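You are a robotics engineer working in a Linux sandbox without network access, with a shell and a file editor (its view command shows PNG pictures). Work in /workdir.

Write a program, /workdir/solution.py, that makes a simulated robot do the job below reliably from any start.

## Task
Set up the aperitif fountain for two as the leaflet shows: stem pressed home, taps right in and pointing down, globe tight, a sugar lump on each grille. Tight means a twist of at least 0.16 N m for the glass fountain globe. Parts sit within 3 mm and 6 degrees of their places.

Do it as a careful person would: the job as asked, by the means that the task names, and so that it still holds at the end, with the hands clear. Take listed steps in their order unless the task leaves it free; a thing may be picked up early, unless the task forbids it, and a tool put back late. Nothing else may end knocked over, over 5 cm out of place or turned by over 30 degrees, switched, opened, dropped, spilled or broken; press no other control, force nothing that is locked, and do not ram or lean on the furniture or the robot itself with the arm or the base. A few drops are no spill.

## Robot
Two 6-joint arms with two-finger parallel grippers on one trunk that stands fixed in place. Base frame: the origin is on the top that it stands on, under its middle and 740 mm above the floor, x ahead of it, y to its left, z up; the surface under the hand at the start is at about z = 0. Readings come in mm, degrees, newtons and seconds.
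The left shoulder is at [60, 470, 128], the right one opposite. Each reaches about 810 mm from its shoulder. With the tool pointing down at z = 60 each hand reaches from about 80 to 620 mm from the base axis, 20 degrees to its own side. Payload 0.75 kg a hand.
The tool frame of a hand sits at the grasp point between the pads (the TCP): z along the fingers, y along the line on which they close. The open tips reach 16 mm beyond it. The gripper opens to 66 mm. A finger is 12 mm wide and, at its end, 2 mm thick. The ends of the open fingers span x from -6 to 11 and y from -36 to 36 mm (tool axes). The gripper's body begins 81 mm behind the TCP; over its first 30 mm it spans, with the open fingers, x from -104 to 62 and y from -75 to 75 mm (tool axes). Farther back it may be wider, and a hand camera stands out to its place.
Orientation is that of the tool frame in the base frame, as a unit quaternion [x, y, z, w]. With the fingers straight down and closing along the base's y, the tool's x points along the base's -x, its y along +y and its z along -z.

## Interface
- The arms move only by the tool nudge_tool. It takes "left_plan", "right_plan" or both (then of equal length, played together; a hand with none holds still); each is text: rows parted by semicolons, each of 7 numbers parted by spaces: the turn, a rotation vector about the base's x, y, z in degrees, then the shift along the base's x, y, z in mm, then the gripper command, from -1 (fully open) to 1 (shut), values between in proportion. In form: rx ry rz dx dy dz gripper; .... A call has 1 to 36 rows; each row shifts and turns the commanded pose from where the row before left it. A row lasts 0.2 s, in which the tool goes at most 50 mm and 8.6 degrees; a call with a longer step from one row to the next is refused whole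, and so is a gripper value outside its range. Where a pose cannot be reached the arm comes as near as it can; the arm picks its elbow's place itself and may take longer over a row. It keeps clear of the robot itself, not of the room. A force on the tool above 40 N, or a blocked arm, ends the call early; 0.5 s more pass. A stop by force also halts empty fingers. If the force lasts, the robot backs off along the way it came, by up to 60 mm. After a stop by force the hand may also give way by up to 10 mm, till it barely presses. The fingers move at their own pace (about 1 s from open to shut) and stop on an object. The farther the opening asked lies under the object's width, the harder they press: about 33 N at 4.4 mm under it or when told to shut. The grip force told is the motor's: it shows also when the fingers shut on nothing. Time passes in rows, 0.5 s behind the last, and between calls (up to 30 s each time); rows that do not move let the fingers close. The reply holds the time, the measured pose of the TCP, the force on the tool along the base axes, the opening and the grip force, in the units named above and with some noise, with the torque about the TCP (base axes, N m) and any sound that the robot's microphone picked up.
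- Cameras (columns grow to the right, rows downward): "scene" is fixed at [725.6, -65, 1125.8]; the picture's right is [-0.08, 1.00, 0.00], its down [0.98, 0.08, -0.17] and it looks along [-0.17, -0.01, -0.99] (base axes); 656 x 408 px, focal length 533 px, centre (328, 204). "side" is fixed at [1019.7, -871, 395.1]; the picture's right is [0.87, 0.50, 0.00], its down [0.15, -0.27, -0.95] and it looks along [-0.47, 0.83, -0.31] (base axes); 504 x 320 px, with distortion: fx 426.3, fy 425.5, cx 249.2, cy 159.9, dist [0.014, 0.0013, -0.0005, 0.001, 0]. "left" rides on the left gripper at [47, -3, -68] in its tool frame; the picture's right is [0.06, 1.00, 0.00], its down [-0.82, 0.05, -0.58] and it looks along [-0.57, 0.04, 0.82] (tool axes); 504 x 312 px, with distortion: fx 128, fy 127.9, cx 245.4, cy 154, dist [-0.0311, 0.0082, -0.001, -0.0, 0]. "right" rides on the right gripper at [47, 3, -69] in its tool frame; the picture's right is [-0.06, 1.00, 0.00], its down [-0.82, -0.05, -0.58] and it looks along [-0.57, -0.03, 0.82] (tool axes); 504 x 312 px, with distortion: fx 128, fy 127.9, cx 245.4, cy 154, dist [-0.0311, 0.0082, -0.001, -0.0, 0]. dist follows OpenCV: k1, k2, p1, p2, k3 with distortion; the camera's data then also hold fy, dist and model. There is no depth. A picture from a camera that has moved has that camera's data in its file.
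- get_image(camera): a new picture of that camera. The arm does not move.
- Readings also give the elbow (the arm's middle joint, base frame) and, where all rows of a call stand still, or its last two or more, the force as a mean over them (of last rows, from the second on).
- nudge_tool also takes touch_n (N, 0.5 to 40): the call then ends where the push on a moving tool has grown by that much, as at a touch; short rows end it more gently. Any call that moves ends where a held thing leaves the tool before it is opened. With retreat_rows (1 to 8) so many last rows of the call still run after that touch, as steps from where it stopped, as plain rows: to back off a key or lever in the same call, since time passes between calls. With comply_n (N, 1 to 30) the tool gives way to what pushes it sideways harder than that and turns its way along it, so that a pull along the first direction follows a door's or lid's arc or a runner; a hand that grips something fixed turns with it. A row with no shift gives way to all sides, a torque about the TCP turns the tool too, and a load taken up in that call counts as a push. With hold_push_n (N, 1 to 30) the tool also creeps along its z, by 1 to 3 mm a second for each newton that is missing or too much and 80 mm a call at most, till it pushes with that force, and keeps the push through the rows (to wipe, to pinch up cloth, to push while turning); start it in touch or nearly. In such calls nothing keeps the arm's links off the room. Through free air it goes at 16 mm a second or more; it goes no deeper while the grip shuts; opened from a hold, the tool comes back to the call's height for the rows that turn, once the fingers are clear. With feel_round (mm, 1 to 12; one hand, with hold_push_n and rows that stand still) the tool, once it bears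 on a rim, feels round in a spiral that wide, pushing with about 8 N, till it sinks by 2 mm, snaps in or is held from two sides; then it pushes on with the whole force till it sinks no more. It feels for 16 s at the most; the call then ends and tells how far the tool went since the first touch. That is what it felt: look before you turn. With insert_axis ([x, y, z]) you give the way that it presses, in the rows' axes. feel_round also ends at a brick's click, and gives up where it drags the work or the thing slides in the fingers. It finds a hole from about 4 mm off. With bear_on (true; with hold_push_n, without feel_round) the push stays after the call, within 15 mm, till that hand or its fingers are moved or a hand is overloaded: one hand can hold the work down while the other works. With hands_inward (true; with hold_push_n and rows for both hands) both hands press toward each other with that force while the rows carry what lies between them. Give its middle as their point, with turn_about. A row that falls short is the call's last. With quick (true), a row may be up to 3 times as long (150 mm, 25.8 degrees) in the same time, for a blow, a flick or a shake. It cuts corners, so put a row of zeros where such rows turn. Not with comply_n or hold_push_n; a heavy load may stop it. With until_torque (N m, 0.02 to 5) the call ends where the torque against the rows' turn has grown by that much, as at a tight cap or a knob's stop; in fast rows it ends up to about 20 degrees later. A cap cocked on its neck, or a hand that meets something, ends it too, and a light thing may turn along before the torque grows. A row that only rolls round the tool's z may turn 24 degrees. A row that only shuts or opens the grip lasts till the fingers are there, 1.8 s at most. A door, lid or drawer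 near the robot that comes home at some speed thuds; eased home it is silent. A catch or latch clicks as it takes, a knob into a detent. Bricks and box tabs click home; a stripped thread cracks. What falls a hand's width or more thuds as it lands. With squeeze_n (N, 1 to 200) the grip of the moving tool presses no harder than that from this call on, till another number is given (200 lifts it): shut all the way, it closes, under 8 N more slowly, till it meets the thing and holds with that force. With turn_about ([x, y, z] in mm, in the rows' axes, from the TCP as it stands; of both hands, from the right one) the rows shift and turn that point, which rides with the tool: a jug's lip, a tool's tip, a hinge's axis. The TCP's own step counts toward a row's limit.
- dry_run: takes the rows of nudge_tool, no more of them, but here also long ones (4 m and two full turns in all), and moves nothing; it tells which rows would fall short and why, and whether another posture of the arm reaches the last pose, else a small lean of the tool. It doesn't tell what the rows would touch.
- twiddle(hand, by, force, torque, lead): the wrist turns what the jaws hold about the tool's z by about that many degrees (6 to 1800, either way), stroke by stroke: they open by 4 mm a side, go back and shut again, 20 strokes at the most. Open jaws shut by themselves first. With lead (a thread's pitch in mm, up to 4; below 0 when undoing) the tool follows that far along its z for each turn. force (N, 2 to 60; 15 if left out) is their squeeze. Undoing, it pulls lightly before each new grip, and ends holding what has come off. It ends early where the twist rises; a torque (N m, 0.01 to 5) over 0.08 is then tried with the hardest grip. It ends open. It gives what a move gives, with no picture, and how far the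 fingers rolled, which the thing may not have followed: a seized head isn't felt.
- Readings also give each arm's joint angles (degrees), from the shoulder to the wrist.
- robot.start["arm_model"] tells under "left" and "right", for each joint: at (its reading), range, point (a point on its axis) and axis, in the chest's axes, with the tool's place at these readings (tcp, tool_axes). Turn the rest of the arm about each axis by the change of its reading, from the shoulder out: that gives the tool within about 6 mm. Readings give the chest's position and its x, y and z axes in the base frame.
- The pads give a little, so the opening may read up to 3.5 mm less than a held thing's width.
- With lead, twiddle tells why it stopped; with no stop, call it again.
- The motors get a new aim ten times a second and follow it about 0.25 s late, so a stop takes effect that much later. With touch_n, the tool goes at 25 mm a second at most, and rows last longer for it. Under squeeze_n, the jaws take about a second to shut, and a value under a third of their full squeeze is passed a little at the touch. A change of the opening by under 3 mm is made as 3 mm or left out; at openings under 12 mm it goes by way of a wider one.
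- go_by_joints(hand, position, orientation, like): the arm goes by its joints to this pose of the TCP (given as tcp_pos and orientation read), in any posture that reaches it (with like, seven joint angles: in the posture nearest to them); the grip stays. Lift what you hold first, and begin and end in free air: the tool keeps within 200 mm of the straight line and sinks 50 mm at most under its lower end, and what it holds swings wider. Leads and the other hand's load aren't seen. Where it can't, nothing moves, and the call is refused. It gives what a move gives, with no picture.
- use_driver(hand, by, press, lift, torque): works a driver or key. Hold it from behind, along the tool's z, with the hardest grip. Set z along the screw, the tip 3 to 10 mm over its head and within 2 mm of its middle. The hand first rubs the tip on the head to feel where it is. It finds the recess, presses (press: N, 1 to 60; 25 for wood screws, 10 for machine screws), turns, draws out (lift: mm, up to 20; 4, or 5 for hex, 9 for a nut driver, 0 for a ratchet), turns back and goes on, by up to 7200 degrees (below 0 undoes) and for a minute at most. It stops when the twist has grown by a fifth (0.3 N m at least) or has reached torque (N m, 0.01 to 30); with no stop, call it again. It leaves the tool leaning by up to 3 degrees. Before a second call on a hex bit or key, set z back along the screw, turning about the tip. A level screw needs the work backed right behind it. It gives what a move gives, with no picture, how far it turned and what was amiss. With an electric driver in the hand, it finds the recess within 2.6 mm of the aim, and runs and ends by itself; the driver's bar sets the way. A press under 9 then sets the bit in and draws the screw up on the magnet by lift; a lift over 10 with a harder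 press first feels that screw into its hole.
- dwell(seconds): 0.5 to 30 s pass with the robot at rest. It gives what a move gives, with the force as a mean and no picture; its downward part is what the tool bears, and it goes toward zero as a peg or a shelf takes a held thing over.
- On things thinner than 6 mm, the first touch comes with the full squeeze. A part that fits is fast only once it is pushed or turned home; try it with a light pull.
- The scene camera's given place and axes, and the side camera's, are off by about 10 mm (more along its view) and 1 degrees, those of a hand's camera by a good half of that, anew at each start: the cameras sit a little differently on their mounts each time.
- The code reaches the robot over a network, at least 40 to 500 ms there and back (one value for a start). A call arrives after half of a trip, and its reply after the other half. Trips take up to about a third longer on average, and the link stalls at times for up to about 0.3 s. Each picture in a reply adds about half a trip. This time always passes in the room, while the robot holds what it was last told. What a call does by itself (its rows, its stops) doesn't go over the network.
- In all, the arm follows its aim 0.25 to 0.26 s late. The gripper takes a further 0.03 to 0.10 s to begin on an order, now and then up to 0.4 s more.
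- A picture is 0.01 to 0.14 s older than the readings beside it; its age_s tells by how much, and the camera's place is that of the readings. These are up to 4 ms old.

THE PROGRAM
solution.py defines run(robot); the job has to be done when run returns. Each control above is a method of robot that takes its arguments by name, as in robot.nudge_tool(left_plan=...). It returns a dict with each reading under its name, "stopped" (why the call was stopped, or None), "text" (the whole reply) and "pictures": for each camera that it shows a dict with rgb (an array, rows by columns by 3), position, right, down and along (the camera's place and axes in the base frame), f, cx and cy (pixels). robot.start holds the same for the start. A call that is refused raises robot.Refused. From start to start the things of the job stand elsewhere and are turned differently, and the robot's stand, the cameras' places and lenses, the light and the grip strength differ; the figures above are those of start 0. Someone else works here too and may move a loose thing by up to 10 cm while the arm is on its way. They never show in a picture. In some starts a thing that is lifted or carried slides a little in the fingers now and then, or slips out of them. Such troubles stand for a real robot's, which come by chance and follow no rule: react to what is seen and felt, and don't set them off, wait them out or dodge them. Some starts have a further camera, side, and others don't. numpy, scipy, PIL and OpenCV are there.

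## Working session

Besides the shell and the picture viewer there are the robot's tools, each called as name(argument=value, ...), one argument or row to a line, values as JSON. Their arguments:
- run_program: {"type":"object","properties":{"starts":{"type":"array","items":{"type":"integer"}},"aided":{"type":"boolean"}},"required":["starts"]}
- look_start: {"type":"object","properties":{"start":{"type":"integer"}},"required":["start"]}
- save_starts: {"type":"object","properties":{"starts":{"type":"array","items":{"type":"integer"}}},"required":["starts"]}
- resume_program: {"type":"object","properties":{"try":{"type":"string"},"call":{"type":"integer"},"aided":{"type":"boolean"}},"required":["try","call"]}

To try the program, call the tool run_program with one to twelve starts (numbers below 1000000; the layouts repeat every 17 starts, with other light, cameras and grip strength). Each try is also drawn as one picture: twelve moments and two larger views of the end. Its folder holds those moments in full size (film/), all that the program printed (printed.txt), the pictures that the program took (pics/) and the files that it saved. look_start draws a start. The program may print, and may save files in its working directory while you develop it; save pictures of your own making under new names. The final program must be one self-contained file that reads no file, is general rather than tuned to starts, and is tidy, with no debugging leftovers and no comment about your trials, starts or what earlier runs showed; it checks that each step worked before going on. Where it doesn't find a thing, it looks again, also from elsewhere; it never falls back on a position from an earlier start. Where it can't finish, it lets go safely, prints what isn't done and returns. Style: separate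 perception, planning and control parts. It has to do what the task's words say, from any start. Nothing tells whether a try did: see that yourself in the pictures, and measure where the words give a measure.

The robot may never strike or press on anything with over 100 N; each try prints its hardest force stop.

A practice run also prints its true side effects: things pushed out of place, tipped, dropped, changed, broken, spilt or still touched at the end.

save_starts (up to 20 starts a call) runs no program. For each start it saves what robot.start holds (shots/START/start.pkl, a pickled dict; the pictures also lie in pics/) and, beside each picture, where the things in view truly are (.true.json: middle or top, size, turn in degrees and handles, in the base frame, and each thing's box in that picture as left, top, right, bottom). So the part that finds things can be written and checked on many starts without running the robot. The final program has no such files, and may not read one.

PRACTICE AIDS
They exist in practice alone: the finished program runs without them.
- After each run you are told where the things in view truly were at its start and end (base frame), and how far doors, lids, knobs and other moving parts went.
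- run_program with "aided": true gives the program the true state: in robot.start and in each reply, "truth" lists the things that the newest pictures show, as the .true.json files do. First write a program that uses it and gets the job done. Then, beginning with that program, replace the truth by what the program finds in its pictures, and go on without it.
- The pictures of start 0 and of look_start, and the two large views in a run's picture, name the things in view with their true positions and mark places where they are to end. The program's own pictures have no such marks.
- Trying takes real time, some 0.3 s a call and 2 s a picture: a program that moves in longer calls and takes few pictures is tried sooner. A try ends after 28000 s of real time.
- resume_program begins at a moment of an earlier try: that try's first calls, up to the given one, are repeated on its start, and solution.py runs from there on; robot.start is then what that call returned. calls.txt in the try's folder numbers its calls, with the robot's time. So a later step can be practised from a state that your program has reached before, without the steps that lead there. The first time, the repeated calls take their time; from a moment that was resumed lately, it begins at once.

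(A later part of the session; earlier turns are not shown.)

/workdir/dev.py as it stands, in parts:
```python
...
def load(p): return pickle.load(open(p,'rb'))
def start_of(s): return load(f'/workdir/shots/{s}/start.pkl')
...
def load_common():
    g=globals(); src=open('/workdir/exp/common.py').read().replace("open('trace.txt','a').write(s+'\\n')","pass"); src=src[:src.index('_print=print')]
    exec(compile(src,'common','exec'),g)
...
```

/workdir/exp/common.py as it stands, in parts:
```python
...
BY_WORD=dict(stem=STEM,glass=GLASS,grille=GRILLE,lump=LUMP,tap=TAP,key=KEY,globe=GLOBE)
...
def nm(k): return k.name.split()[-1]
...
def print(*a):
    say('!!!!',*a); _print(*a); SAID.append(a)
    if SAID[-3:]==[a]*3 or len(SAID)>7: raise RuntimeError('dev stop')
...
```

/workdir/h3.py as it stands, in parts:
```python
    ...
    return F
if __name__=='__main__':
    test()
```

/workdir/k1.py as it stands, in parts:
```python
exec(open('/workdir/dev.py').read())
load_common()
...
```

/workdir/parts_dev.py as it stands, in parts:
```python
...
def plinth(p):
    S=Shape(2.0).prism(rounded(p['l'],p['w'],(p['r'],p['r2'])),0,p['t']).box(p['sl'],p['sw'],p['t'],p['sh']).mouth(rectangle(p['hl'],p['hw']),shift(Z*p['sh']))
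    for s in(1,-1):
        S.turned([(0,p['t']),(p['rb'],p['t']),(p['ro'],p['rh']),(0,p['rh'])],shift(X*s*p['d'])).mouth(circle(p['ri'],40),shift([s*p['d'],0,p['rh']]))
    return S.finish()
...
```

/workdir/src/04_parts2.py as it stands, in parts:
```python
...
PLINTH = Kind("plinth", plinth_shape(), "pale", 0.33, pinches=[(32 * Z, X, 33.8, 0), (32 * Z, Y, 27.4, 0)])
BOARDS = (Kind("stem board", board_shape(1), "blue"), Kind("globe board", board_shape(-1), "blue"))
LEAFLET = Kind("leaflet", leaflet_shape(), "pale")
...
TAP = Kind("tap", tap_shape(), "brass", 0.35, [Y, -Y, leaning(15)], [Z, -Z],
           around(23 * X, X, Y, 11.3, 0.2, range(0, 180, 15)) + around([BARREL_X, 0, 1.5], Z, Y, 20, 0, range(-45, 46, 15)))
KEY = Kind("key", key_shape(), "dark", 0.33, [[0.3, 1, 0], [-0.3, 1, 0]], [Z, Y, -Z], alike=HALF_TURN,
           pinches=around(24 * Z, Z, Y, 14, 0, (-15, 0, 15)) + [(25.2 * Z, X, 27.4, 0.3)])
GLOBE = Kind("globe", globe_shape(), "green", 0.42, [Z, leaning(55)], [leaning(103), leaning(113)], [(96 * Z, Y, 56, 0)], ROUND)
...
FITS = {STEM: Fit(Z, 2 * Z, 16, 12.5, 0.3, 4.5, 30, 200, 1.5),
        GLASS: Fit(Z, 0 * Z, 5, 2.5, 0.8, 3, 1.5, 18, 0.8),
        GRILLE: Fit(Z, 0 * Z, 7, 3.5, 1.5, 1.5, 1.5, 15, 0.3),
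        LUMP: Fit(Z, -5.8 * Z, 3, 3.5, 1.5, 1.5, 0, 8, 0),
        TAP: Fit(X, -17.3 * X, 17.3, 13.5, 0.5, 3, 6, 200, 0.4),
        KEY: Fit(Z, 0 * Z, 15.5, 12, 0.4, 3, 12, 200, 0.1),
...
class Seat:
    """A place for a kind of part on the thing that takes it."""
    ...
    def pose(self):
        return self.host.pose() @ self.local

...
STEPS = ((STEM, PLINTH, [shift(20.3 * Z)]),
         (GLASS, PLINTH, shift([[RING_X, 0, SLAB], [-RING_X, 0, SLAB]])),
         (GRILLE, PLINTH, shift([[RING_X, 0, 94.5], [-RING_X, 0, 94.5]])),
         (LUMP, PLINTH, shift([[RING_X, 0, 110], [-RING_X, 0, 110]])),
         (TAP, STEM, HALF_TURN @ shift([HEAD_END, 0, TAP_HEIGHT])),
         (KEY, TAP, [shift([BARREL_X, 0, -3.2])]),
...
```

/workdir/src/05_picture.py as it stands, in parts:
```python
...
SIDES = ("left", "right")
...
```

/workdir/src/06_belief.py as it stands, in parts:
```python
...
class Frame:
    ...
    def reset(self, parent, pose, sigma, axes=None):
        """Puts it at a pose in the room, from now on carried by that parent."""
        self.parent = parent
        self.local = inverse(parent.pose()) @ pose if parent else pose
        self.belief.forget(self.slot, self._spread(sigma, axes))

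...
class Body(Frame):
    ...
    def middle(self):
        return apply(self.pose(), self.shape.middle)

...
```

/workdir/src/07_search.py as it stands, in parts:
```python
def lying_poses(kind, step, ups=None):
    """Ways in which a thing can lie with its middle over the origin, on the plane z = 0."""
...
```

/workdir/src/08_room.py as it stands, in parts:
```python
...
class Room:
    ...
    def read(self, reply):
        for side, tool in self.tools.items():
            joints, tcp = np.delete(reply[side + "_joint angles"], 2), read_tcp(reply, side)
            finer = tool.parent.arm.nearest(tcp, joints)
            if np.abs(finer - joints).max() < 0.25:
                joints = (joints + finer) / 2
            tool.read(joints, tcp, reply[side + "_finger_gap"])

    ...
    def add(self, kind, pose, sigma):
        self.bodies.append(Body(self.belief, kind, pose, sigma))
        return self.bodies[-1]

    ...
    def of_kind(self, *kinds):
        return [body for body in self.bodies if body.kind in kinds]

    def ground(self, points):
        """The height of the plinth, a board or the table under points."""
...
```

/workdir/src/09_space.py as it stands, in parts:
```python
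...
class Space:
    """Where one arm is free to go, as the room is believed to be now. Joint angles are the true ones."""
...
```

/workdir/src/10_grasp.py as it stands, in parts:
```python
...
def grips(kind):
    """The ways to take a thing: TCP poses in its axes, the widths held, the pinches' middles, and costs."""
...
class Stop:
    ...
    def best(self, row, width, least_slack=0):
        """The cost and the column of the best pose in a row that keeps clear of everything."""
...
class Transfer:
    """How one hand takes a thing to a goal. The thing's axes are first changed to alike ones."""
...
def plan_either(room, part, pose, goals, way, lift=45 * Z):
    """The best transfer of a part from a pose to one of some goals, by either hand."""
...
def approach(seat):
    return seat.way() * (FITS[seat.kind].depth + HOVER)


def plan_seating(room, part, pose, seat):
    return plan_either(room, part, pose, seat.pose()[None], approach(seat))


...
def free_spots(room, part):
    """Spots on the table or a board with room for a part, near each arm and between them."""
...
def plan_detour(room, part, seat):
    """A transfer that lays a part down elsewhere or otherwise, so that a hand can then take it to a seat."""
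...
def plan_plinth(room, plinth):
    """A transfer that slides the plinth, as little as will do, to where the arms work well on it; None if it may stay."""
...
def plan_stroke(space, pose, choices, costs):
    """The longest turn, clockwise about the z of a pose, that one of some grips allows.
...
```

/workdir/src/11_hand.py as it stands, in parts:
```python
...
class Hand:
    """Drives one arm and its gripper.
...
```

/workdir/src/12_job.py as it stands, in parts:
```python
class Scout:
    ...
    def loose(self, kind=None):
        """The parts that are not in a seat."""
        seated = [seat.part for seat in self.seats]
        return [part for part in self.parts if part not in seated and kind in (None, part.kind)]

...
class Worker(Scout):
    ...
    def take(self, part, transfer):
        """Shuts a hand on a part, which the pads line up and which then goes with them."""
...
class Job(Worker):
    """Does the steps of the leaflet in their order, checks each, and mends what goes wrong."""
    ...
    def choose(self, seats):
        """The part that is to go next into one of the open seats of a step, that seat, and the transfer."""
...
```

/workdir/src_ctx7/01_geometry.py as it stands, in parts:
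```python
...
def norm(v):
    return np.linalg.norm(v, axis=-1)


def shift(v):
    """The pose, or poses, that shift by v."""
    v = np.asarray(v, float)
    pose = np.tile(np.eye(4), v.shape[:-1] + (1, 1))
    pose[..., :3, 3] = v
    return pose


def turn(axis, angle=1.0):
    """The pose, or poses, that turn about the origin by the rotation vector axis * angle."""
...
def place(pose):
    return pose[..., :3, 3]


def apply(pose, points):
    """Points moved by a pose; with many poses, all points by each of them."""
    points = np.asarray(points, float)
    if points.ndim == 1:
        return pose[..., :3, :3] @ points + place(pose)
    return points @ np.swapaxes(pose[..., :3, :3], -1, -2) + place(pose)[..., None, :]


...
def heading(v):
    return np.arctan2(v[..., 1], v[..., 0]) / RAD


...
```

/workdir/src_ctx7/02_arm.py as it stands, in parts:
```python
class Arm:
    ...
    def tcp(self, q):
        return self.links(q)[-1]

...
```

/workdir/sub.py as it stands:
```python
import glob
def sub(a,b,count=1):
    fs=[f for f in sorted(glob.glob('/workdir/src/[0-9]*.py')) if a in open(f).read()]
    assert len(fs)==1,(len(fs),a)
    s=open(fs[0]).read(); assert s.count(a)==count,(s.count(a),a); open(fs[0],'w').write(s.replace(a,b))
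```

View /workdir/v/a.jpg

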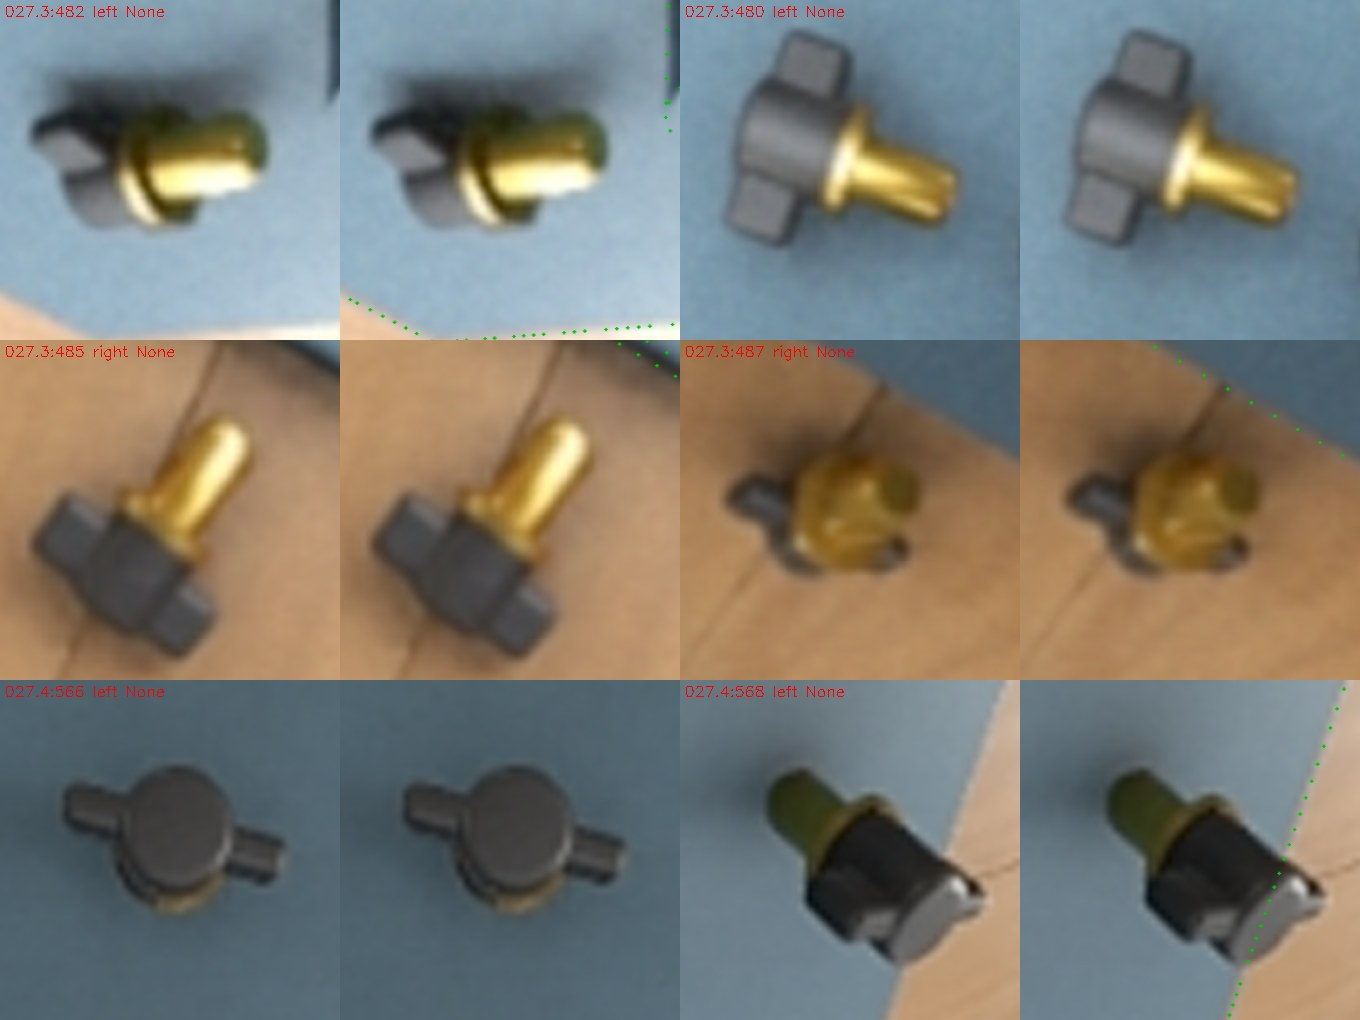

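```bash
cd /workdir && export OMP_NUM_THREADS=1 && cp -r src src_ctx9 && cat src/07_search.py src/07_search2.py && python3 - <<'E'
from sub import sub
sub("itertools.product(kind.pinches, (3, 7, 11)):","itertools.product(kind.pinches, (3, 8, 13) if kind is KEY else (3, 7, 11)):")
sub("""    def best(self, row, width, least_slack=0):
        \"\"\"The cost and the column of the best pose in a row that keeps clear of everything.\"\"\"""","""    def best(self, row, width, least_slack=0):
        \"\"\"The cost and the column of the best pose in a row that keeps clear of everything, or only grazes it.\"\"\"""")
sub("""        costs = np.where(slack > least_slack, self.costs[row, columns] + np.square(np.maximum(7 - slack, 0) / 6), np.inf)
""","""        tightness = np.square(np.maximum(7 - slack, 0) / 6) + 0.6 * np.maximum(-slack, 0)
        costs = np.where(slack > least_slack, self.costs[row, columns] + tightness, np.inf)
""")
sub("taking, variant = take.best(row, widths[row])","taking, variant = take.best(row, widths[row], -3.5)")
sub("""        for rest in shift(spot) @ lying_poses(part.kind, 45, part.kind.rests):""","""        for rest in shift(spot) @ lying_poses(part.kind, 45, part.kind.rests + [Z] * (part.kind is KEY)):""")
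E
cat > pr.py <<'E'
# paper run: python3 pr.py "[layouts]" : plans all steps from true poses
exec(open('/workdir/dev.py').read()); load_common()
def truth(s):
    th={}
    for c,u in itertools.product(['scene','side','left','right'],(s,s+17)):
        try: d=json.load(open(f'/workdir/shots/{u}/pics/000_{c}.true.json'))
        except: continue
        for t in d['things']:
            if 'size' in t and not any(k[0]==t['name'] and norm(np.subtract(v['centre'],t['centre']))<25 for k,v in th.items()): th[(t['name'],str(t['centre']))]=t
    return list(th.values())
class R:
    def __init__(s,st): s.start=st
def make(s,sign):
    w=Job(R(start_of(s))); room=w.room; sg=np.zeros(6); room.front=720
    for k in SIDES: room.tools[k].read(Hand.PARKED,room.tools[k].parent.arm.tcp(Hand.PARKED),66)
    for t in truth(s):
        n=t['name']; c=np.array(t['centre'],float); pose=shift(c*[1,1,0])@turn(Z,t['yaw']); word=n.split()[-1]
        if n.startswith('board'): room.add(BOARDS['globe' in n],pose,sg)
        elif word=='plinth': w.plinth=room.add(PLINTH,pose,sg)
        elif word=='leaflet': room.add(LEAFLET,pose@turn(Z,-90)@shift(96*X),sg)
        elif word in BY_WORD:
            k=BY_WORD[word]; tl=t['tilt']
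            r=turn(Y,-tl) if k is TAP and tl<40 else turn(X,sign*tl)
            b=room.add(k,shift(c)@turn(Z,t['yaw'])@r@shift(-k.shape.middle),sg); b.inspected=True; w.parts.append(b)
    for b in w.parts:
        low=(apply(b.pose(),b.shape.hull)[:,2]).min()-room.ground(b.middle())
        if low<0: b.reset(None,shift(-low*Z)@b.pose(),sg)
    for kind,host,places in STEPS: w.seats+=[Seat(kind,body,local,FITS[kind].thread) for body in room.of_kind(host) for local in places]
    return w
def paper(s,sign):
    w=make(s,sign); room=w.room; t=time.time(); out=[]
    if len(w.parts)!=12: out.append('PARTS %d'%len(w.parts))
    tr=plan_plinth(room,w.plinth)
    if tr: w.plinth.reset(None,tr.goal,np.zeros(6))
    out.append('pl(%.0f,%.0f,%.0f)%s'%(*place(w.plinth.pose())[:2],heading(w.plinth.pose()[:3,0]),'*' if tr else ''))
    for _ in range(20):
        undone=[x for x in w.seats if not x.done]
        if not undone: break
        seats=[x for x in undone if x.kind is undone[0].kind][:len(w.loose(undone[0].kind))]
        if not seats: undone[0].done=True; continue
        part,seat,T=w.choose(seats)
        D=plan_detour(room,part,seat) if T.cost>6 else T
        if D.cost<T.cost-2:
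            out.append('%s:DETOUR(%.1f>%.1f)'%(nm(part.kind),T.cost,D.cost)); part.reset(None,D.goal,np.zeros(6)); continue
        out.append('%s:%s%.1f'%(nm(part.kind)[:3],(T.side or 'NONE ')[0],T.cost))
        part.reset(seat.host,seat.pose(),np.zeros(6)); seat.part,seat.done=part,True
    g=w.room.of_kind(GLOBE)[0]; poses,_,_,costs=grips(GLOBE)
    out.append('sweep '+'/'.join(str(plan_stroke(Space(room,side,[g],alone=True),w.seats[-1].pose()@shift(3*Z),poses,costs)[1]) for side in SIDES))
    print(s,sign,' '.join(out),'%.0fs'%(time.time()-t),flush=True)
if __name__=='__main__':
  for s in eval(sys.argv[1]):
    for sign in eval(sys.argv[2]): paper(s,sign)
E
python3 pr.py "range(17)" "[1]" > v/pr1.txt 2>&1 & python3 pr.py "range(17)" "[-1]" > v/pr2.txt 2>&1; wait; cat v/pr1.txt v/pr2.txt
```

```text
def lying_poses(kind, step, ups=None):
    """Ways in which a thing can lie with its middle over the origin, on the plane z = 0."""
    poses = []
    for up in ups or kind.ups:
        upright = inverse(frame(np.zeros(3), up, X if abs(unit(up)[0]) < 0.7 else Z)) @ shift(-kind.shape.middle)
        upright = shift(-Z * apply(upright, kind.shape.hull)[:, 2].min()) @ upright
        same = angle_between(kind.alike[:, :3, :3] @ up, up) < 1
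        poses.extend(turn(Z, np.arange(0, 360 / same.sum(), step if same.sum() < 5 else 360)) @ upright)
    return poses


def fitness(edges, pixels, spread):
    """How well edges at those pixels agree with the picture's edges and with what stands out in it."""
    picture, rim = edges.picture, edges.contours
    inner, outer = (sample(picture.standout, pixels[..., rim, :] + s * edges.normals[rim]) for s in (-1.5, 2))
    return edges.layer.respond(pixels, edges.normals, spread).mean(-1) + (inner - outer).sum(-1) / max(rim.sum(), 1)


# How far a fit may stray from its first pose.
FREE, FIRM, STILL = np.array([[6, 6, 5, 14, 14, 14], [6, 6, 1, 0.6, 0.6, 14], [0.2] * 6])


def polish(kind, pose, views, spread=FREE):
    """Fits a pose to the edges in several views: pairs of a picture and what may hide things in it.

    Gives the pose, the share of edges that match, and a score to compare fits by.
    """
    middle, first = shift(kind.shape.middle), pose
    prior = np.diag(spread ** -2)
    for reach, width in ((6, 3), (4, 2), (3, 1.2), (2, 0.8)):
        seen = [Edges(picture, kind.shape, pose, blockers) for picture, blockers in views]
        seen = [edges.search(reach) for edges in seen if edges.count > 5]
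        for _ in range(2):
            information, pull, steps = prior, -prior @ difference(pose @ middle, first @ middle), twists(pose @ middle)
            for more, further in (edges.information(pose, width) for edges in seen):
                information, pull = information + steps.T @ more @ steps, pull + steps.T @ further
            pose = nudged(pose @ middle, np.linalg.solve(information, pull)) @ inverse(middle)
    if not seen:
        return pose, 0, 0
    shares = unit([edges.count for edges in seen]) ** 2
    match = shares @ [edges.match(pose) for edges in seen]
    score = shares @ [fitness(edges, edges.picture.project(apply(pose, edges.local)), 0) for edges in seen]
    return pose, match, match + score / 2


def best_fit(kind, poses, shifts, views, count=8, spread=FREE):
    """The best fit of a thing that is near one of some poses, shifted by one of some shifts."""
    guesses = []
    for pose in poses:
        scores = np.zeros(len(shifts))
        for picture, blockers in views:
            edges = Edges(picture, kind.shape, pose, blockers, spacing=3)
            if edges.count > 5:
                scores += fitness(edges, picture.project(apply(pose, edges.local) + shifts[:, None]), 1)
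        guesses.append((scores.max(), shift(shifts[scores.argmax()]) @ pose))
    chosen = []
    for _, pose in sorted(guesses, key=lambda guess: -guess[0]):
        if len(chosen) < count and all(distance(pose @ kind.alike, other)[1].min() > 20 for other in chosen):
            chosen.append(pose)
    return max((polish(kind, pose, views, spread) for pose in chosen), key=lambda fit: fit[2])


def fit_lying(kind, spot, views, reach, tumbled=False):
    """The best fit of a thing near a spot: lying firmly on it, unless a leaning or raised pose is clearly better."""
    def fit(ups, heights, count, spread):
        poses = shift(spot) @ lying_poses(kind, 8 if kind.shape.radius > 60 else 15, ups)
        steps = np.arange(-reach, reach + 1, 3)
        return best_fit(kind, poses, np.array(list(itertools.product(steps, steps, heights))), views, count, spread)

    firm, free = fit(kind.rests, [0], 4, FIRM), fit(kind.ups, [0, 4, 9], 8, FREE)
    best = firm if firm[2] > free[2] - 0.04 else free
    if tumbled and best[1] < kind.least_match + 0.15:
        anyhow = fit(kind.leanings, [0, 6], 12, FREE)
        best = best if best[2] > anyhow[2] - 0.06 else anyhow
    return best


def tinge(kind, pose, views):
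    """How much of a thing's own colour there is just inside its contour."""
    hues = []
    for picture, blockers in views:
        edges = Edges(picture, kind.shape, pose, blockers)
        hues.extend(sample(picture.hues[kind.colour], edges.pixels - 2 * edges.normals)[edges.contours] if edges.count else [])
    return np.mean(hues or 0)


def slid(pose, toward, pinch):
    """A pose moved toward another as far as sliding and turning between the pads allows, whose pose is pinch."""
    slip = difference(inverse(pinch) @ toward @ inverse(pose) @ pinch, np.eye(4)) * [1, 0, 1, 0, 1, 0]
    return pinch @ nudged(np.eye(4), slip) @ inverse(pinch) @ pose


def fit_held(part, pinch, views):
    """The best fit of a thing that may have slid and turned between the pads, whose pose is pinch."""
    steps = np.arange(-10, 10.1, 1.25)
    poses = turn_about(place(pinch), pinch[:3, 1], np.arange(-66, 67, 6)) @ part.pose()
    return best_fit(part.kind, poses, np.array(list(itertools.product(steps, [0], steps))) @ pinch[:3, :3].T, views, 4)


CELL = 3.0
GRID = np.stack(np.meshgrid(np.arange(-90, 810, CELL), np.arange(-720, 720, CELL), 0, indexing="ij"), -1)[:, :, 0]


def from_above(picture, image, height):
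    """An image in a picture's pixels as seen from straight above, at some height; zero out of view."""
    pixels = picture.project(GRID + height * Z)
    return sample(image.astype(np.float32), pixels) * picture.inside(pixels, 1)


def stencil(shape, pose, line):
    """A filter that responds to a shape's outline as seen along a line, and not to what is round it."""
    halo = 2 + int(shape.radius / 40)
    half = int(shape.radius * norm(line / line[2]) / CELL) + halo + 2
    inside = np.zeros((2 * half + 1,) * 2, np.uint8)
    for corners in shape.corners:
        points = (corners - shape.middle) @ pose[:3, :3].T
        cells = (points - points[:, 2:] * line / line[2])[:, 1::-1] / CELL + half
        cv2.fillConvexPoly(inside, cv2.convexHull((cells * 16).round().astype(np.int32)), 1, shift=4)
    ring = cv2.dilate(inside, disc(halo + 1)) - cv2.dilate(inside, disc(1))
    return (inside / inside.sum() - ring / ring.sum()).astype(np.float32) / 2


def likely_poses(kind, picture, evidence, allowed, poses=None, line=-Z):
    """The few places where a thing's outline best fits evidence from -1 to 1, as scores and poses."""
    poses = poses or lying_poses(kind, min(20, 700 / kind.shape.radius))
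    heights = [round(apply(pose, kind.shape.middle)[2]) + 4 for pose in poses]
    charts = {height: from_above(picture, evidence, height) for height in set(heights)}
    best, which = np.zeros(allowed.shape, np.float32), np.zeros(allowed.shape, int)
    for i, (pose, height) in enumerate(zip(poses, heights)):
        scores = cv2.filter2D(charts[height], -1, stencil(kind.shape, pose, line), borderType=cv2.BORDER_CONSTANT)
        which[scores > best] = i
        best = np.maximum(best, scores)
    best *= allowed
    found = []
    while len(found) < 4 and best.max() > 0.1:
        cell = np.unravel_index(best.argmax(), best.shape)
        found.append((best[cell], shift(GRID[cell]) @ poses[which[cell]]))
        best[norm(GRID - GRID[cell]) < kind.shape.radius + 8] = 0
    return found
0 1 pl(483,-50,-21)* ste:l3.1 gla:r0.0 gla:l0.0 gri:l0.6 gri:r0.9 lum:r2.5 lum:l4.3 tap:r0.4 tap:l0.9 key:r0.7 key:l1.0 glo:r0.0 sweep 60/108 8s
1 1 pl(471,-81,173)* ste:l0.1 gla:r0.0 gla:l0.1 gri:l0.8 gri:r0.8 lum:r1.3 lum:Ninf tap:l1.6 tap:r2.7 key:r0.4 key:l1.3 glo:r0.0 sweep 48/120 11s
2 1 pl(513,-9,-132)* ste:l0.9 gla:r0.0 gla:l0.1 gri:l0.2 gri:r0.6 lum:r1.6 lump:DETOUR(inf>4.4) lum:l3.4 tap:r0.1 tap:l0.5 key:l0.5 key:r1.4 glo:r0.0 sweep 72/66 7s
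3 1 pl(447,21,-24)* ste:l1.8 gla:l0.0 gla:r0.0 gri:r0.5 gri:l0.6 lum:l1.9 lum:r2.3 tap:l0.0 tap:r0.8 key:l1.5 key:r1.7 glo:r0.0 sweep 108/78 6s
4 1 pl(491,8,32)* ste:l0.6 gla:l0.0 gla:r0.0 gri:r0.6 gri:l0.7 lum:r1.6 lum:l2.8 tap:r0.0 tap:l0.8 key:r2.5 key:l2.8 glo:r0.1 sweep 90/90 5s
5 1 pl(514,114,28)* ste:l0.6 gla:r0.0 gla:l0.1 gri:r0.7 gri:l5.0 lum:r1.9 lump:DETOUR(inf>3.3) lum:l2.2 tap:l0.1 tap:DETOUR(inf>3.0) tap:l2.3 key:l0.6 key:r1.7 glo:r1.0 sweep 96/12 40s
6 1 pl(526,72,30)* ste:l0.5 gla:l0.0 gla:r0.0 gri:r0.7 gri:l0.7 lum:r2.7 lum:l3.4 tap:r0.4 tap:DETOUR(inf>1.5) tap:l1.4 key:l0.4 key:r1.6 glo:l0.2 sweep 90/18 16s
7 1 pl(469,63,142)* stem:DETOUR(inf>3.9) ste:l3.0 gla:l0.0 gla:r1.2 gri:r0.8 gri:l1.4 lum:l1.4 lum:r2.9 tap:l0.0 tap:r4.9 key:l2.9 key:DETOUR(inf>0.8) key:r0.4 glo:r0.0 sweep 84/60 21s
8 1 pl(518,87,25)* ste:l0.3 gla:l0.0 gla:r0.0 gri:l0.5 gri:r1.0 lum:l2.4 lump:DETOUR(inf>3.9) lum:r1.7 tap:r0.3 tap:l1.4 key:l0.8 key:r1.3 glo:r0.6 sweep 90/18 9s
9 1 pl(479,-17,-10) ste:l0.1 gla:r0.0 gla:l0.0 gri:l0.7 gri:r1.6 lum:l1.9 lum:r3.7 tap:l0.1 tap:r1.7 key:l0.4 key:r0.8 glo:r0.0 sweep 78/90 6s
10 1 pl(526,-26,-52)* ste:l1.8 gla:r0.0 gla:l0.0 gri:r0.6 gri:l3.9 lum:l1.8 lump:DETOUR(inf>4.9) lum:r3.7 tap:l0.0 tap:Ninf key:r0.7 key:l1.3 glo:r0.0 sweep 54/78 34s
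11 1 pl(502,21,-146)* ste:l0.5 gla:r0.0 gla:Ninf gri:r0.6 gri:l0.7 lum:r1.7 lum:l3.0 tap:r0.1 tap:DETOUR(inf>2.0) tap:l2.0 key:l0.8 key:r1.2 glo:r0.0 sweep 78/72 24s
12 1 pl(479,-47,161)* ste:l1.5 gla:l0.0 gla:r0.0 gri:l0.6 gri:r0.7 lum:l2.0 lump:DETOUR(inf>3.7) lum:r2.1 tap:r0.9 tap:l3.8 key:r0.4 key:l0.8 glo:r0.0 sweep 60/102 9s
13 1 pl(510,-16,-44)* stem:DETOUR(inf>3.7) ste:l2.8 gla:l0.0 gla:r0.0 gri:r0.7 gri:l3.9 lump:DETOUR(inf>5.3) lum:r3.4 lump:DETOUR(inf>4.0) lum:l1.9 tap:l0.0 tap:r2.8 key:l1.2 key:DETOUR(inf>0.7) key:r0.7 glo:r0.1 sweep 48/90 30s
14 1 pl(545,19,-123)* ste:l1.8 gla:r0.0 gla:l0.0 gri:r0.6 gri:l0.6 lum:r1.7 lump:DETOUR(inf>4.7) lum:l3.4 tap:r0.3 tap:DETOUR(inf>0.8) tap:l0.8 key:l1.3 key:r1.5 glo:r0.2 sweep 60/48 21s
15 1 pl(472,-13,94) ste:l3.8 gla:l0.0 gla:r0.0 gri:l0.6 gri:r0.6 lum:l1.5 lum:r1.7 tap:l0.1 tap:r0.5 key:r0.6 key:l1.1 glo:r0.0 sweep 96/78 12s
16 1 pl(494,-16,-146)* ste:l0.3 gla:r0.0 gla:l0.0 gri:r0.6 gri:l0.7 lum:r2.4 lump:DETOUR(inf>3.9) lum:l2.4 tap:r0.2 tap:l2.1 key:l0.4 key:r1.8 glo:r0.1 sweep 60/96 10s
0 -1 pl(483,-50,-21)* ste:l4.8 gla:r0.0 gla:l0.0 gri:l0.6 gri:r0.9 lum:l2.2 lum:r2.5 tap:r0.4 tap:l0.9 key:r0.7 key:l1.0 glo:r0.0 sweep 60/108 8s
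1 -1 pl(471,-81,173)* ste:l0.1 gla:r0.0 gla:l0.1 gri:l0.8 gri:r0.8 lum:r1.3 lum:Ninf tap:l1.6 tap:r2.7 key:r0.4 key:l1.3 glo:r0.0 sweep 48/120 11s
2 -1 pl(513,-9,-132)* ste:l0.8 gla:r0.0 gla:l0.1 gri:l0.2 gri:r0.6 lum:r1.6 lump:DETOUR(inf>4.4) lum:l3.4 tap:r0.1 tap:l0.5 key:l0.5 key:r1.4 glo:r0.0 sweep 72/66 8s
3 -1 pl(447,21,-24)* ste:l0.7 gla:l0.0 gla:r0.0 gri:r0.5 gri:l0.6 lum:r2.6 lum:l4.1 tap:l0.0 tap:r0.8 key:l1.5 key:r1.7 glo:r0.0 sweep 108/78 6s
4 -1 pl(491,8,32)* ste:l1.4 gla:l0.0 gla:r0.0 gri:r0.6 gri:l0.7 lum:r1.6 lum:l2.8 tap:r0.0 tap:l0.8 key:r2.5 key:l2.8 glo:r0.0 sweep 90/90 5s
5 -1 pl(514,114,28)* ste:l2.6 gla:r0.0 gla:l0.1 gri:l0.6 gri:r0.7 lum:r1.9 lump:DETOUR(inf>3.3) lum:l2.2 tap:l0.1 tap:DETOUR(inf>3.0) tap:l2.3 key:l0.6 key:r1.7 glo:r1.0 sweep 96/12 41s
6 -1 pl(526,72,30)* ste:l0.7 gla:l0.0 gla:r0.0 gri:r0.7 gri:l0.7 lum:r2.7 lum:l3.4 tap:r0.4 tap:DETOUR(inf>1.5) tap:l1.4 key:l0.4 key:r1.6 glo:r0.3 sweep 90/18 16s
7 -1 pl(469,63,142)* stem:DETOUR(inf>3.3) ste:l3.0 gla:l0.0 gla:r0.4 gri:r0.8 gri:l4.5 lum:l1.4 lum:r2.9 tap:l0.0 tap:r4.9 key:l2.9 key:DETOUR(inf>0.8) key:r0.4 glo:r0.0 sweep 84/60 21s
8 -1 pl(518,87,25)* ste:l0.2 gla:l0.0 gla:r0.0 gri:r1.0 gri:l5.0 lum:l3.5 lump:DETOUR(inf>3.9) lum:r1.7 tap:r0.3 tap:l1.4 key:l0.8 key:r1.3 glo:r0.6 sweep 90/18 9s
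9 -1 pl(479,-17,-10) ste:l0.1 gla:r0.0 gla:l0.0 gri:l0.7 gri:r1.6 lum:l1.9 lum:r3.7 tap:l0.1 tap:r1.7 key:l0.4 key:r0.8 glo:r0.0 sweep 78/90 6s
10 -1 pl(526,-26,-52)* ste:l1.5 gla:r0.0 gla:l0.0 gri:r0.6 gri:l1.0 lum:l1.8 lump:DETOUR(inf>4.9) lum:r3.7 tap:l0.0 tap:r1.4 key:r0.7 key:l1.3 glo:r0.0 sweep 54/78 10s
11 -1 pl(502,21,-146)* ste:l0.5 gla:r0.0 gla:l0.1 gri:r0.6 gri:l0.7 lum:r1.7 lum:l3.0 tap:r0.1 tap:DETOUR(inf>2.0) tap:l2.0 key:l0.8 key:r1.2 glo:r0.2 sweep 78/72 22s
12 -1 pl(479,-47,161)* ste:l0.4 gla:l0.0 gla:r0.0 gri:l0.6 gri:r0.7 lum:l2.0 lump:DETOUR(inf>3.7) lum:r2.1 tap:l1.1 tap:r2.2 key:r0.4 key:l0.8 glo:r0.0 sweep 60/102 9s
13 -1 pl(510,-16,-44)* stem:DETOUR(inf>2.9) ste:l2.8 gla:l0.0 gla:r0.0 gri:r0.7 gri:l1.2 lum:l2.1 lum:r3.7 tap:l0.0 tap:r2.8 key:l1.2 key:DETOUR(inf>0.7) key:r0.7 glo:r0.1 sweep 48/90 19s
14 -1 pl(545,19,-123)* ste:l5.3 gla:r0.0 gla:l0.0 gri:l0.6 grille:DETOUR(inf>1.5) gri:r0.6 lum:r1.7 lump:DETOUR(inf>4.7) lum:l3.4 tap:r0.3 tap:DETOUR(inf>0.8) tap:l0.8 key:l1.3 key:r1.5 glo:r0.2 sweep 60/48 19s
15 -1 pl(472,-13,94) ste:l1.9 gla:l0.0 gla:r0.0 gri:l0.6 gri:r0.6 lum:l1.5 lum:r1.7 tap:l0.1 tap:r0.5 key:r0.6 key:l1.1 glo:r0.0 sweep 96/78 8s
16 -1 pl(494,-1,-146)* ste:l1.9 gla:r0.0 gla:l0.0 gri:r0.6 gri:l0.7 lum:r2.9 lump:DETOUR(inf>3.8) lum:l2.3 tap:r0.3 tap:l2.0 key:l0.4 key:r1.5 glo:r0.1 sweep 72/90 14s
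```

```bash
cd /workdir && export OMP_NUM_THREADS=1 && cat > pr2.py <<'E'
exec(open('/workdir/pr.py').read().split("if __name__")[0])
for s in range(17):
    T=truth(s)
    print(s,' '.join('%s(%d,%d,%d y%d t%d)'%(t['name'].split()[-1][:3],*t['centre'],t['yaw'],t['tilt']) for t in T if t['name'].split()[-1] in sys.argv[1].split(',') and not t['name'].startswith('board')))
E
python3 pr2.py lump,key; python3 pr2.py tap,globe;  python3 pr2.py glass,grille | grep -v "t0) gl[a-z(0-9,y -]*t0) g[a-z(0-9,y -]*t0) g[a-z(0-9,y -]*t0)$"
```

```text
0 lum(620,-410,14 y123 t0) key(440,-380,23 y-89 t0) lum(616,410,10 y39 t16) key(432,319,23 y96 t0)
1 lum(573,-494,14 y40 t0) key(409,-442,23 y-176 t0) lum(633,357,14 y-133 t0) key(587,366,23 y-85 t0)
2 lum(580,-426,14 y151 t0) key(493,-433,23 y-171 t0) lum(607,390,14 y90 t0) key(660,359,15 y16 t0)
3 lum(595,-369,14 y131 t0) key(516,-478,8 y-10 t96) lum(589,454,11 y140 t22) key(577,334,16 y103 t96)
4 lum(642,-359,14 y40 t0) key(383,-359,23 y-83 t0) lum(635,421,14 y-34 t0) key(472,402,23 y79 t0)
5 lum(596,-333,14 y-88 t0) key(483,-144,23 y-129 t0) lum(586,424,14 y-42 t0) key(396,252,15 y-7 t0)
6 lum(608,-339,14 y15 t0) key(505,-285,23 y-143 t0) lum(603,528,14 y116 t0) key(441,488,23 y-16 t0)
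7 lum(569,-330,14 y57 t0) key(488,-64,23 y143 t0) lum(623,510,14 y14 t0) key(520,350,23 y-20 t0)
8 lum(562,-372,9 y-12 t90) key(517,-274,23 y72 t0) lum(596,564,13 y142 t29) key(569,440,23 y144 t0)
9 lum(629,-384,14 y114 t0) key(596,-462,15 y-41 t0) lum(630,415,14 y-138 t0) key(491,402,23 y-39 t0)
10 lum(602,-390,14 y-72 t0) key(502,-430,23 y7 t0) lum(623,393,14 y50 t0) key(619,146,15 y133 t0)
11 lum(592,-372,14 y-178 t0) key(543,-425,23 y-151 t0) lum(535,463,14 y-65 t0) key(518,350,23 y160 t0)
12 lum(639,-411,14 y-80 t0) key(458,-419,23 y175 t0) lum(626,367,14 y86 t0) key(604,455,15 y-119 t0)
13 lum(579,-456,13 y-102 t28) key(512,-180,23 y101 t0) lum(585,464,12 y-32 t24) key(478,388,23 y-63 t0)
14 lum(574,-441,14 y-130 t0) key(633,-437,23 y-8 t0) lum(617,447,14 y96 t0) key(524,385,23 y-52 t0)
15 lum(588,-363,14 y-151 t0) key(613,-408,23 y-122 t0) lum(602,459,14 y-114 t0) key(651,398,23 y-1 t0)
16 lum(640,-447,12 y-10 t25) key(568,-484,8 y-158 t96) lum(657,377,14 y-64 t0) key(470,429,23 y-130 t0)
0 tap(546,-332,28 y-100 t1) tap(561,256,18 y51 t15) glo(331,-225,43 y-145 t55)
1 tap(545,-421,18 y-175 t15) tap(524,248,18 y93 t15) glo(468,-272,60 y168 t0)
2 tap(557,-352,18 y135 t15) tap(462,368,18 y-58 t15) glo(412,-268,60 y82 t0)
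3 tap(537,-297,28 y-90 t1) tap(484,411,18 y-60 t15) glo(391,-180,60 y124 t0)
4 tap(508,-281,18 y-109 t15) tap(510,326,24 y168 t2) glo(272,-266,46 y-100 t113)
5 tap(486,-288,18 y-45 t15) tap(518,377,18 y-112 t15) glo(278,-172,44 y52 t103)
6 tap(492,-205,18 y-44 t15) tap(503,395,18 y45 t15) glo(315,-177,44 y114 t55)
7 tap(495,-188,18 y58 t15) tap(514,450,18 y-174 t15) glo(280,-157,47 y-109 t103)
8 tap(540,-199,28 y-94 t1) tap(500,408,18 y134 t15) glo(415,-146,60 y-145 t0)
9 tap(458,-356,18 y50 t15) tap(530,245,18 y-90 t15) glo(343,-304,52 y147 t0)
10 tap(549,-196,17 y-69 t90) tap(497,270,18 y-104 t15) glo(390,-220,60 y170 t0)
11 tap(551,-293,28 y-86 t1) tap(506,268,18 y-114 t15) glo(284,-273,44 y-59 t103)
12 tap(517,-240,18 y-11 t15) tap(530,172,17 y63 t90) glo(356,-319,52 y-6 t0)
13 tap(515,-300,28 y-88 t1) tap(567,397,18 y-160 t15) glo(410,-265,60 y64 t0)
14 tap(538,-322,24 y99 t1) tap(509,306,18 y167 t15) glo(414,-226,60 y-42 t0)
15 tap(491,-190,18 y-137 t15) tap(459,384,18 y-25 t15) glo(447,-303,60 y90 t0)
16 tap(548,-245,18 y-21 t15) tap(523,307,18 y146 t15) glo(437,-238,60 y102 t0)
0 gla(577,-513,45 y-8 t14) gri(628,-313,16 y164 t0) gla(520,124,49 y52 t0) gri(648,263,16 y133 t0)
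1 gla(643,-234,49 y56 t0) gri(654,-476,16 y126 t0) gla(662,139,46 y-93 t15) gri(595,298,16 y170 t0)
2 gla(542,-211,49 y144 t0) gri(641,-307,16 y-99 t0) gla(605,466,46 y-137 t17) gri(605,276,16 y3 t0)
3 gla(512,-185,49 y60 t0) gri(639,-171,16 y79 t0) gla(493,183,49 y4 t0) gri(618,289,16 y176 t0)
4 gla(517,-180,49 y-59 t0) gri(625,-291,16 y61 t0) gla(545,195,49 y-131 t0) gri(657,278,16 y90 t0)
5 gla(356,-52,45 y99 t15) gri(643,-242,16 y15 t0) gla(610,265,49 y-18 t0) gri(655,358,14 y-77 t18)
6 gla(599,-79,49 y176 t0) gri(603,-251,16 y53 t0) gla(603,259,46 y69 t16) gri(621,448,16 y-24 t0)
7 gla(632,-49,45 y103 t15) gri(582,-254,16 y-72 t0) gla(539,284,49 y-87 t0) gri(644,374,14 y132 t19)
8 gla(635,-301,49 y1 t0) gri(609,-212,16 y86 t0) gla(588,304,49 y-179 t0) gri(633,487,15 y77 t20)
9 gla(496,-152,49 y179 t0) gri(613,-261,16 y171 t0) gla(669,196,46 y-110 t17) gri(610,338,16 y-100 t0)
10 gla(636,-445,49 y91 t0) gri(614,-315,16 y90 t0) gla(516,440,49 y-124 t0) gri(652,242,15 y-163 t21)
11 gla(538,-162,49 y147 t0) gri(641,-291,16 y124 t0) gla(704,232,23 y91 t92) gri(596,380,16 y147 t0)
12 gla(627,-194,49 y-14 t0) gri(623,-322,16 y89 t0) gla(465,358,49 y-2 t0) gri(655,286,16 y174 t0)
13 gla(609,-187,49 y37 t0) gri(580,-386,16 y88 t0) gla(514,201,49 y10 t0) gri(645,339,13 y-164 t16)
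14 gla(555,-186,49 y76 t0) gri(658,-357,14 y88 t18) gla(549,213,49 y33 t0) gri(609,299,16 y-66 t0)
15 gla(603,-165,49 y-145 t0) gri(640,-300,16 y-87 t0) gla(505,313,49 y174 t0) gri(604,344,16 y9 t0)
16 gla(640,-202,49 y-115 t0) gri(606,-333,16 y98 t0) gla(607,469,45 y-115 t13) gri(655,271,16 y4 t0)
```

```bash
cd /workdir && export OMP_NUM_THREADS=1 && python3 - <<'E'
from sub import sub
sub("""    \"\"\"Spots on the table or a board with room for a part, near each arm and between them.\"\"\"""","""    \"\"\"Spots on the table or a board with room for a part, spread over what the arms reach.\"\"\"""")
sub("""    return np.array([grid.reshape(-1, 3)[(merit - norm(grid - wish) / 8).argmax()]
                     for wish in ([450, 330, 0], [450, -330, 0], [370, 130, 0], [370, -130, 0])])
""","""    spots = []
    for x, y, side in [(*wish, side) for wish in ((450, 330), (370, 130), (340, 30), (520, 200), (340, 250)) for side in (1, -1)]:
        spots.append(grid.reshape(-1, 3)[(merit - norm(grid - [x, side * y, 0]) / 5).argmax()])
        merit[norm(grid - spots[-1]) < 45] = -np.inf
    return np.array(spots)
""")
sub("""    best = Transfer(np.inf)
    for spot in sorted(free_spots(room, part), key=lambda spot: norm(spot - part.middle())):
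        for rest in shift(spot) @ lying_poses(part.kind, 45, part.kind.rests + [Z] * (part.kind is KEY)):
            plan = plan_either(room, part, part.pose(), rest[None], 25 * Z)
            if plan.cost < best.cost:
                plan.cost += plan_seating(room, part, rest, seat).cost
                best = plan if plan.cost < best.cost else best
        if best.cost < 4:
            break
    return best
""","""    best, spots = Transfer(np.inf), sorted(free_spots(room, part), key=lambda spot: norm(spot - part.middle()))
    for count, (ups, spot) in enumerate(itertools.product((part.kind.rests, [part.pose()[2, :3]]), spots)):
        for rest in shift(spot) @ lying_poses(part.kind, 36, ups):
            plan = plan_either(room, part, part.pose(), rest[None], 25 * Z, limit=best.cost)
            if plan.side:
                plan.cost += plan_seating(room, part, rest, seat, best.cost - plan.cost).cost
                best = plan if plan.cost < best.cost - 0.01 else best
        if best.cost < 3 + count / 3:
            break
    return best
""")
sub("""def plan_either(room, part, pose, goals, way, lift=45 * Z):
    \"\"\"The best transfer of a part from a pose to one of some goals, by either hand.\"\"\"
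    best = Transfer(np.inf)""","""def plan_either(room, part, pose, goals, way, lift=45 * Z, limit=np.inf):
    \"\"\"The best transfer of a part from a pose to one of some goals, by either hand.\"\"\"
    best = Transfer(limit)""")
sub("""def plan_seating(room, part, pose, seat):
    return plan_either(room, part, pose, seat.pose()[None], approach(seat))""","""def plan_seating(room, part, pose, seat, limit=np.inf):
    return plan_either(room, part, pose, seat.pose()[None], approach(seat), limit=limit)""")
E
python3 pr.py "[1,10,11,13,5,7]" "[1]" > v/pr1.txt 2>&1 & python3 pr.py "[2,4,8,12,14,16]" "[-1]" > v/pr2.txt 2>&1; wait; cat v/pr1.txt v/pr2.txt
```

```text
Still running in the background as job /tmp/bash_jobs.1000/0d63ec41d96a (pid 9066).
```

```bash
cd /workdir && cat v/pr1.txt v/pr2.txt
```

```text
1 1 pl(471,-81,173)* ste:l0.1 gla:r0.0 gla:l0.1 gri:l0.8 gri:r0.8 lum:r1.3 lum:Ninf tap:l1.6 tap:r2.7 key:r0.4 key:l1.3 glo:r0.0 sweep 48/120 61s
10 1 pl(526,-26,-52)* ste:l1.8 gla:r0.0 gla:l0.0 gri:r0.6 gri:l3.9 lum:l1.8 lump:DETOUR(inf>4.9) lum:r3.7 tap:l0.0 tap:Ninf key:r0.7 key:l1.3 glo:r0.0 sweep 54/78 169s
11 1 pl(502,21,-146)* ste:l0.5 gla:r0.0 gla:Ninf gri:r0.6 gri:l0.7 lum:r1.7 lum:l3.0 tap:r0.1 tap:DETOUR(inf>2.0) tap:l2.0 key:l0.8 key:r1.2 glo:r0.0 sweep 78/72 44s
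13 1 pl(510,-16,-44)* stem:DETOUR(inf>3.7) ste:l2.8 gla:l0.0 gla:r0.0 gri:r0.7 gri:l3.9 lump:DETOUR(inf>5.3) lum:r3.4 lump:DETOUR(inf>4.0) lum:l1.9 tap:l0.0 tap:r2.8 key:l1.2 key:DETOUR(inf>0.5) key:r0.5 glo:r0.1 sweep 48/90 166s
2 -1 pl(513,-9,-132)* ste:l0.8 gla:r0.0 gla:l0.1 gri:l0.2 gri:r0.6 lum:r1.6 lump:DETOUR(inf>4.4) lum:l3.4 tap:r0.1 tap:l0.5 key:l0.5 key:r1.4 glo:r0.0 sweep 72/66 18s
4 -1 pl(491,8,32)* ste:l1.4 gla:l0.0 gla:r0.0 gri:r0.6 gri:l0.7 lum:r1.6 lum:l2.8 tap:r0.0 tap:l0.8 key:r2.5 key:l2.8 glo:r0.0 sweep 90/90 6s
8 -1 pl(518,87,25)* ste:l0.2 gla:l0.0 gla:r0.0 gri:r1.0 gri:l5.0 lum:l3.5 lump:DETOUR(inf>3.7) lum:r1.7 tap:r0.3 tap:l1.4 key:l0.8 key:r1.3 glo:r0.6 sweep 90/18 20s
12 -1 pl(479,-47,161)* ste:l0.4 gla:l0.0 gla:r0.0 gri:l0.6 gri:r0.7 lum:l2.0 lump:DETOUR(inf>3.7) lum:r2.1 tap:l1.1 tap:r2.2 key:r0.4 key:l0.8 glo:r0.0 sweep 60/102 18s
14 -1 pl(545,19,-123)* ste:l5.3 gla:r0.0 gla:l0.0 gri:l0.6 grille:DETOUR(inf>1.8) gri:r0.9 lum:r1.7 lump:DETOUR(inf>4.7) lum:l3.4 tap:r0.3 tap:DETOUR(inf>0.9) tap:l0.9 key:l1.3 key:r1.5 glo:r0.2 sweep 60/48 30s
16 -1 pl(494,-1,-146)* ste:l1.9 gla:r0.0 gla:l0.0 gri:r0.6 gri:l0.7 lum:r2.9 lump:DETOUR(inf>3.8) lum:l2.3 tap:r0.3 tap:l2.0 key:l0.4 key:r1.5 glo:r0.1 sweep 72/90 22s
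```

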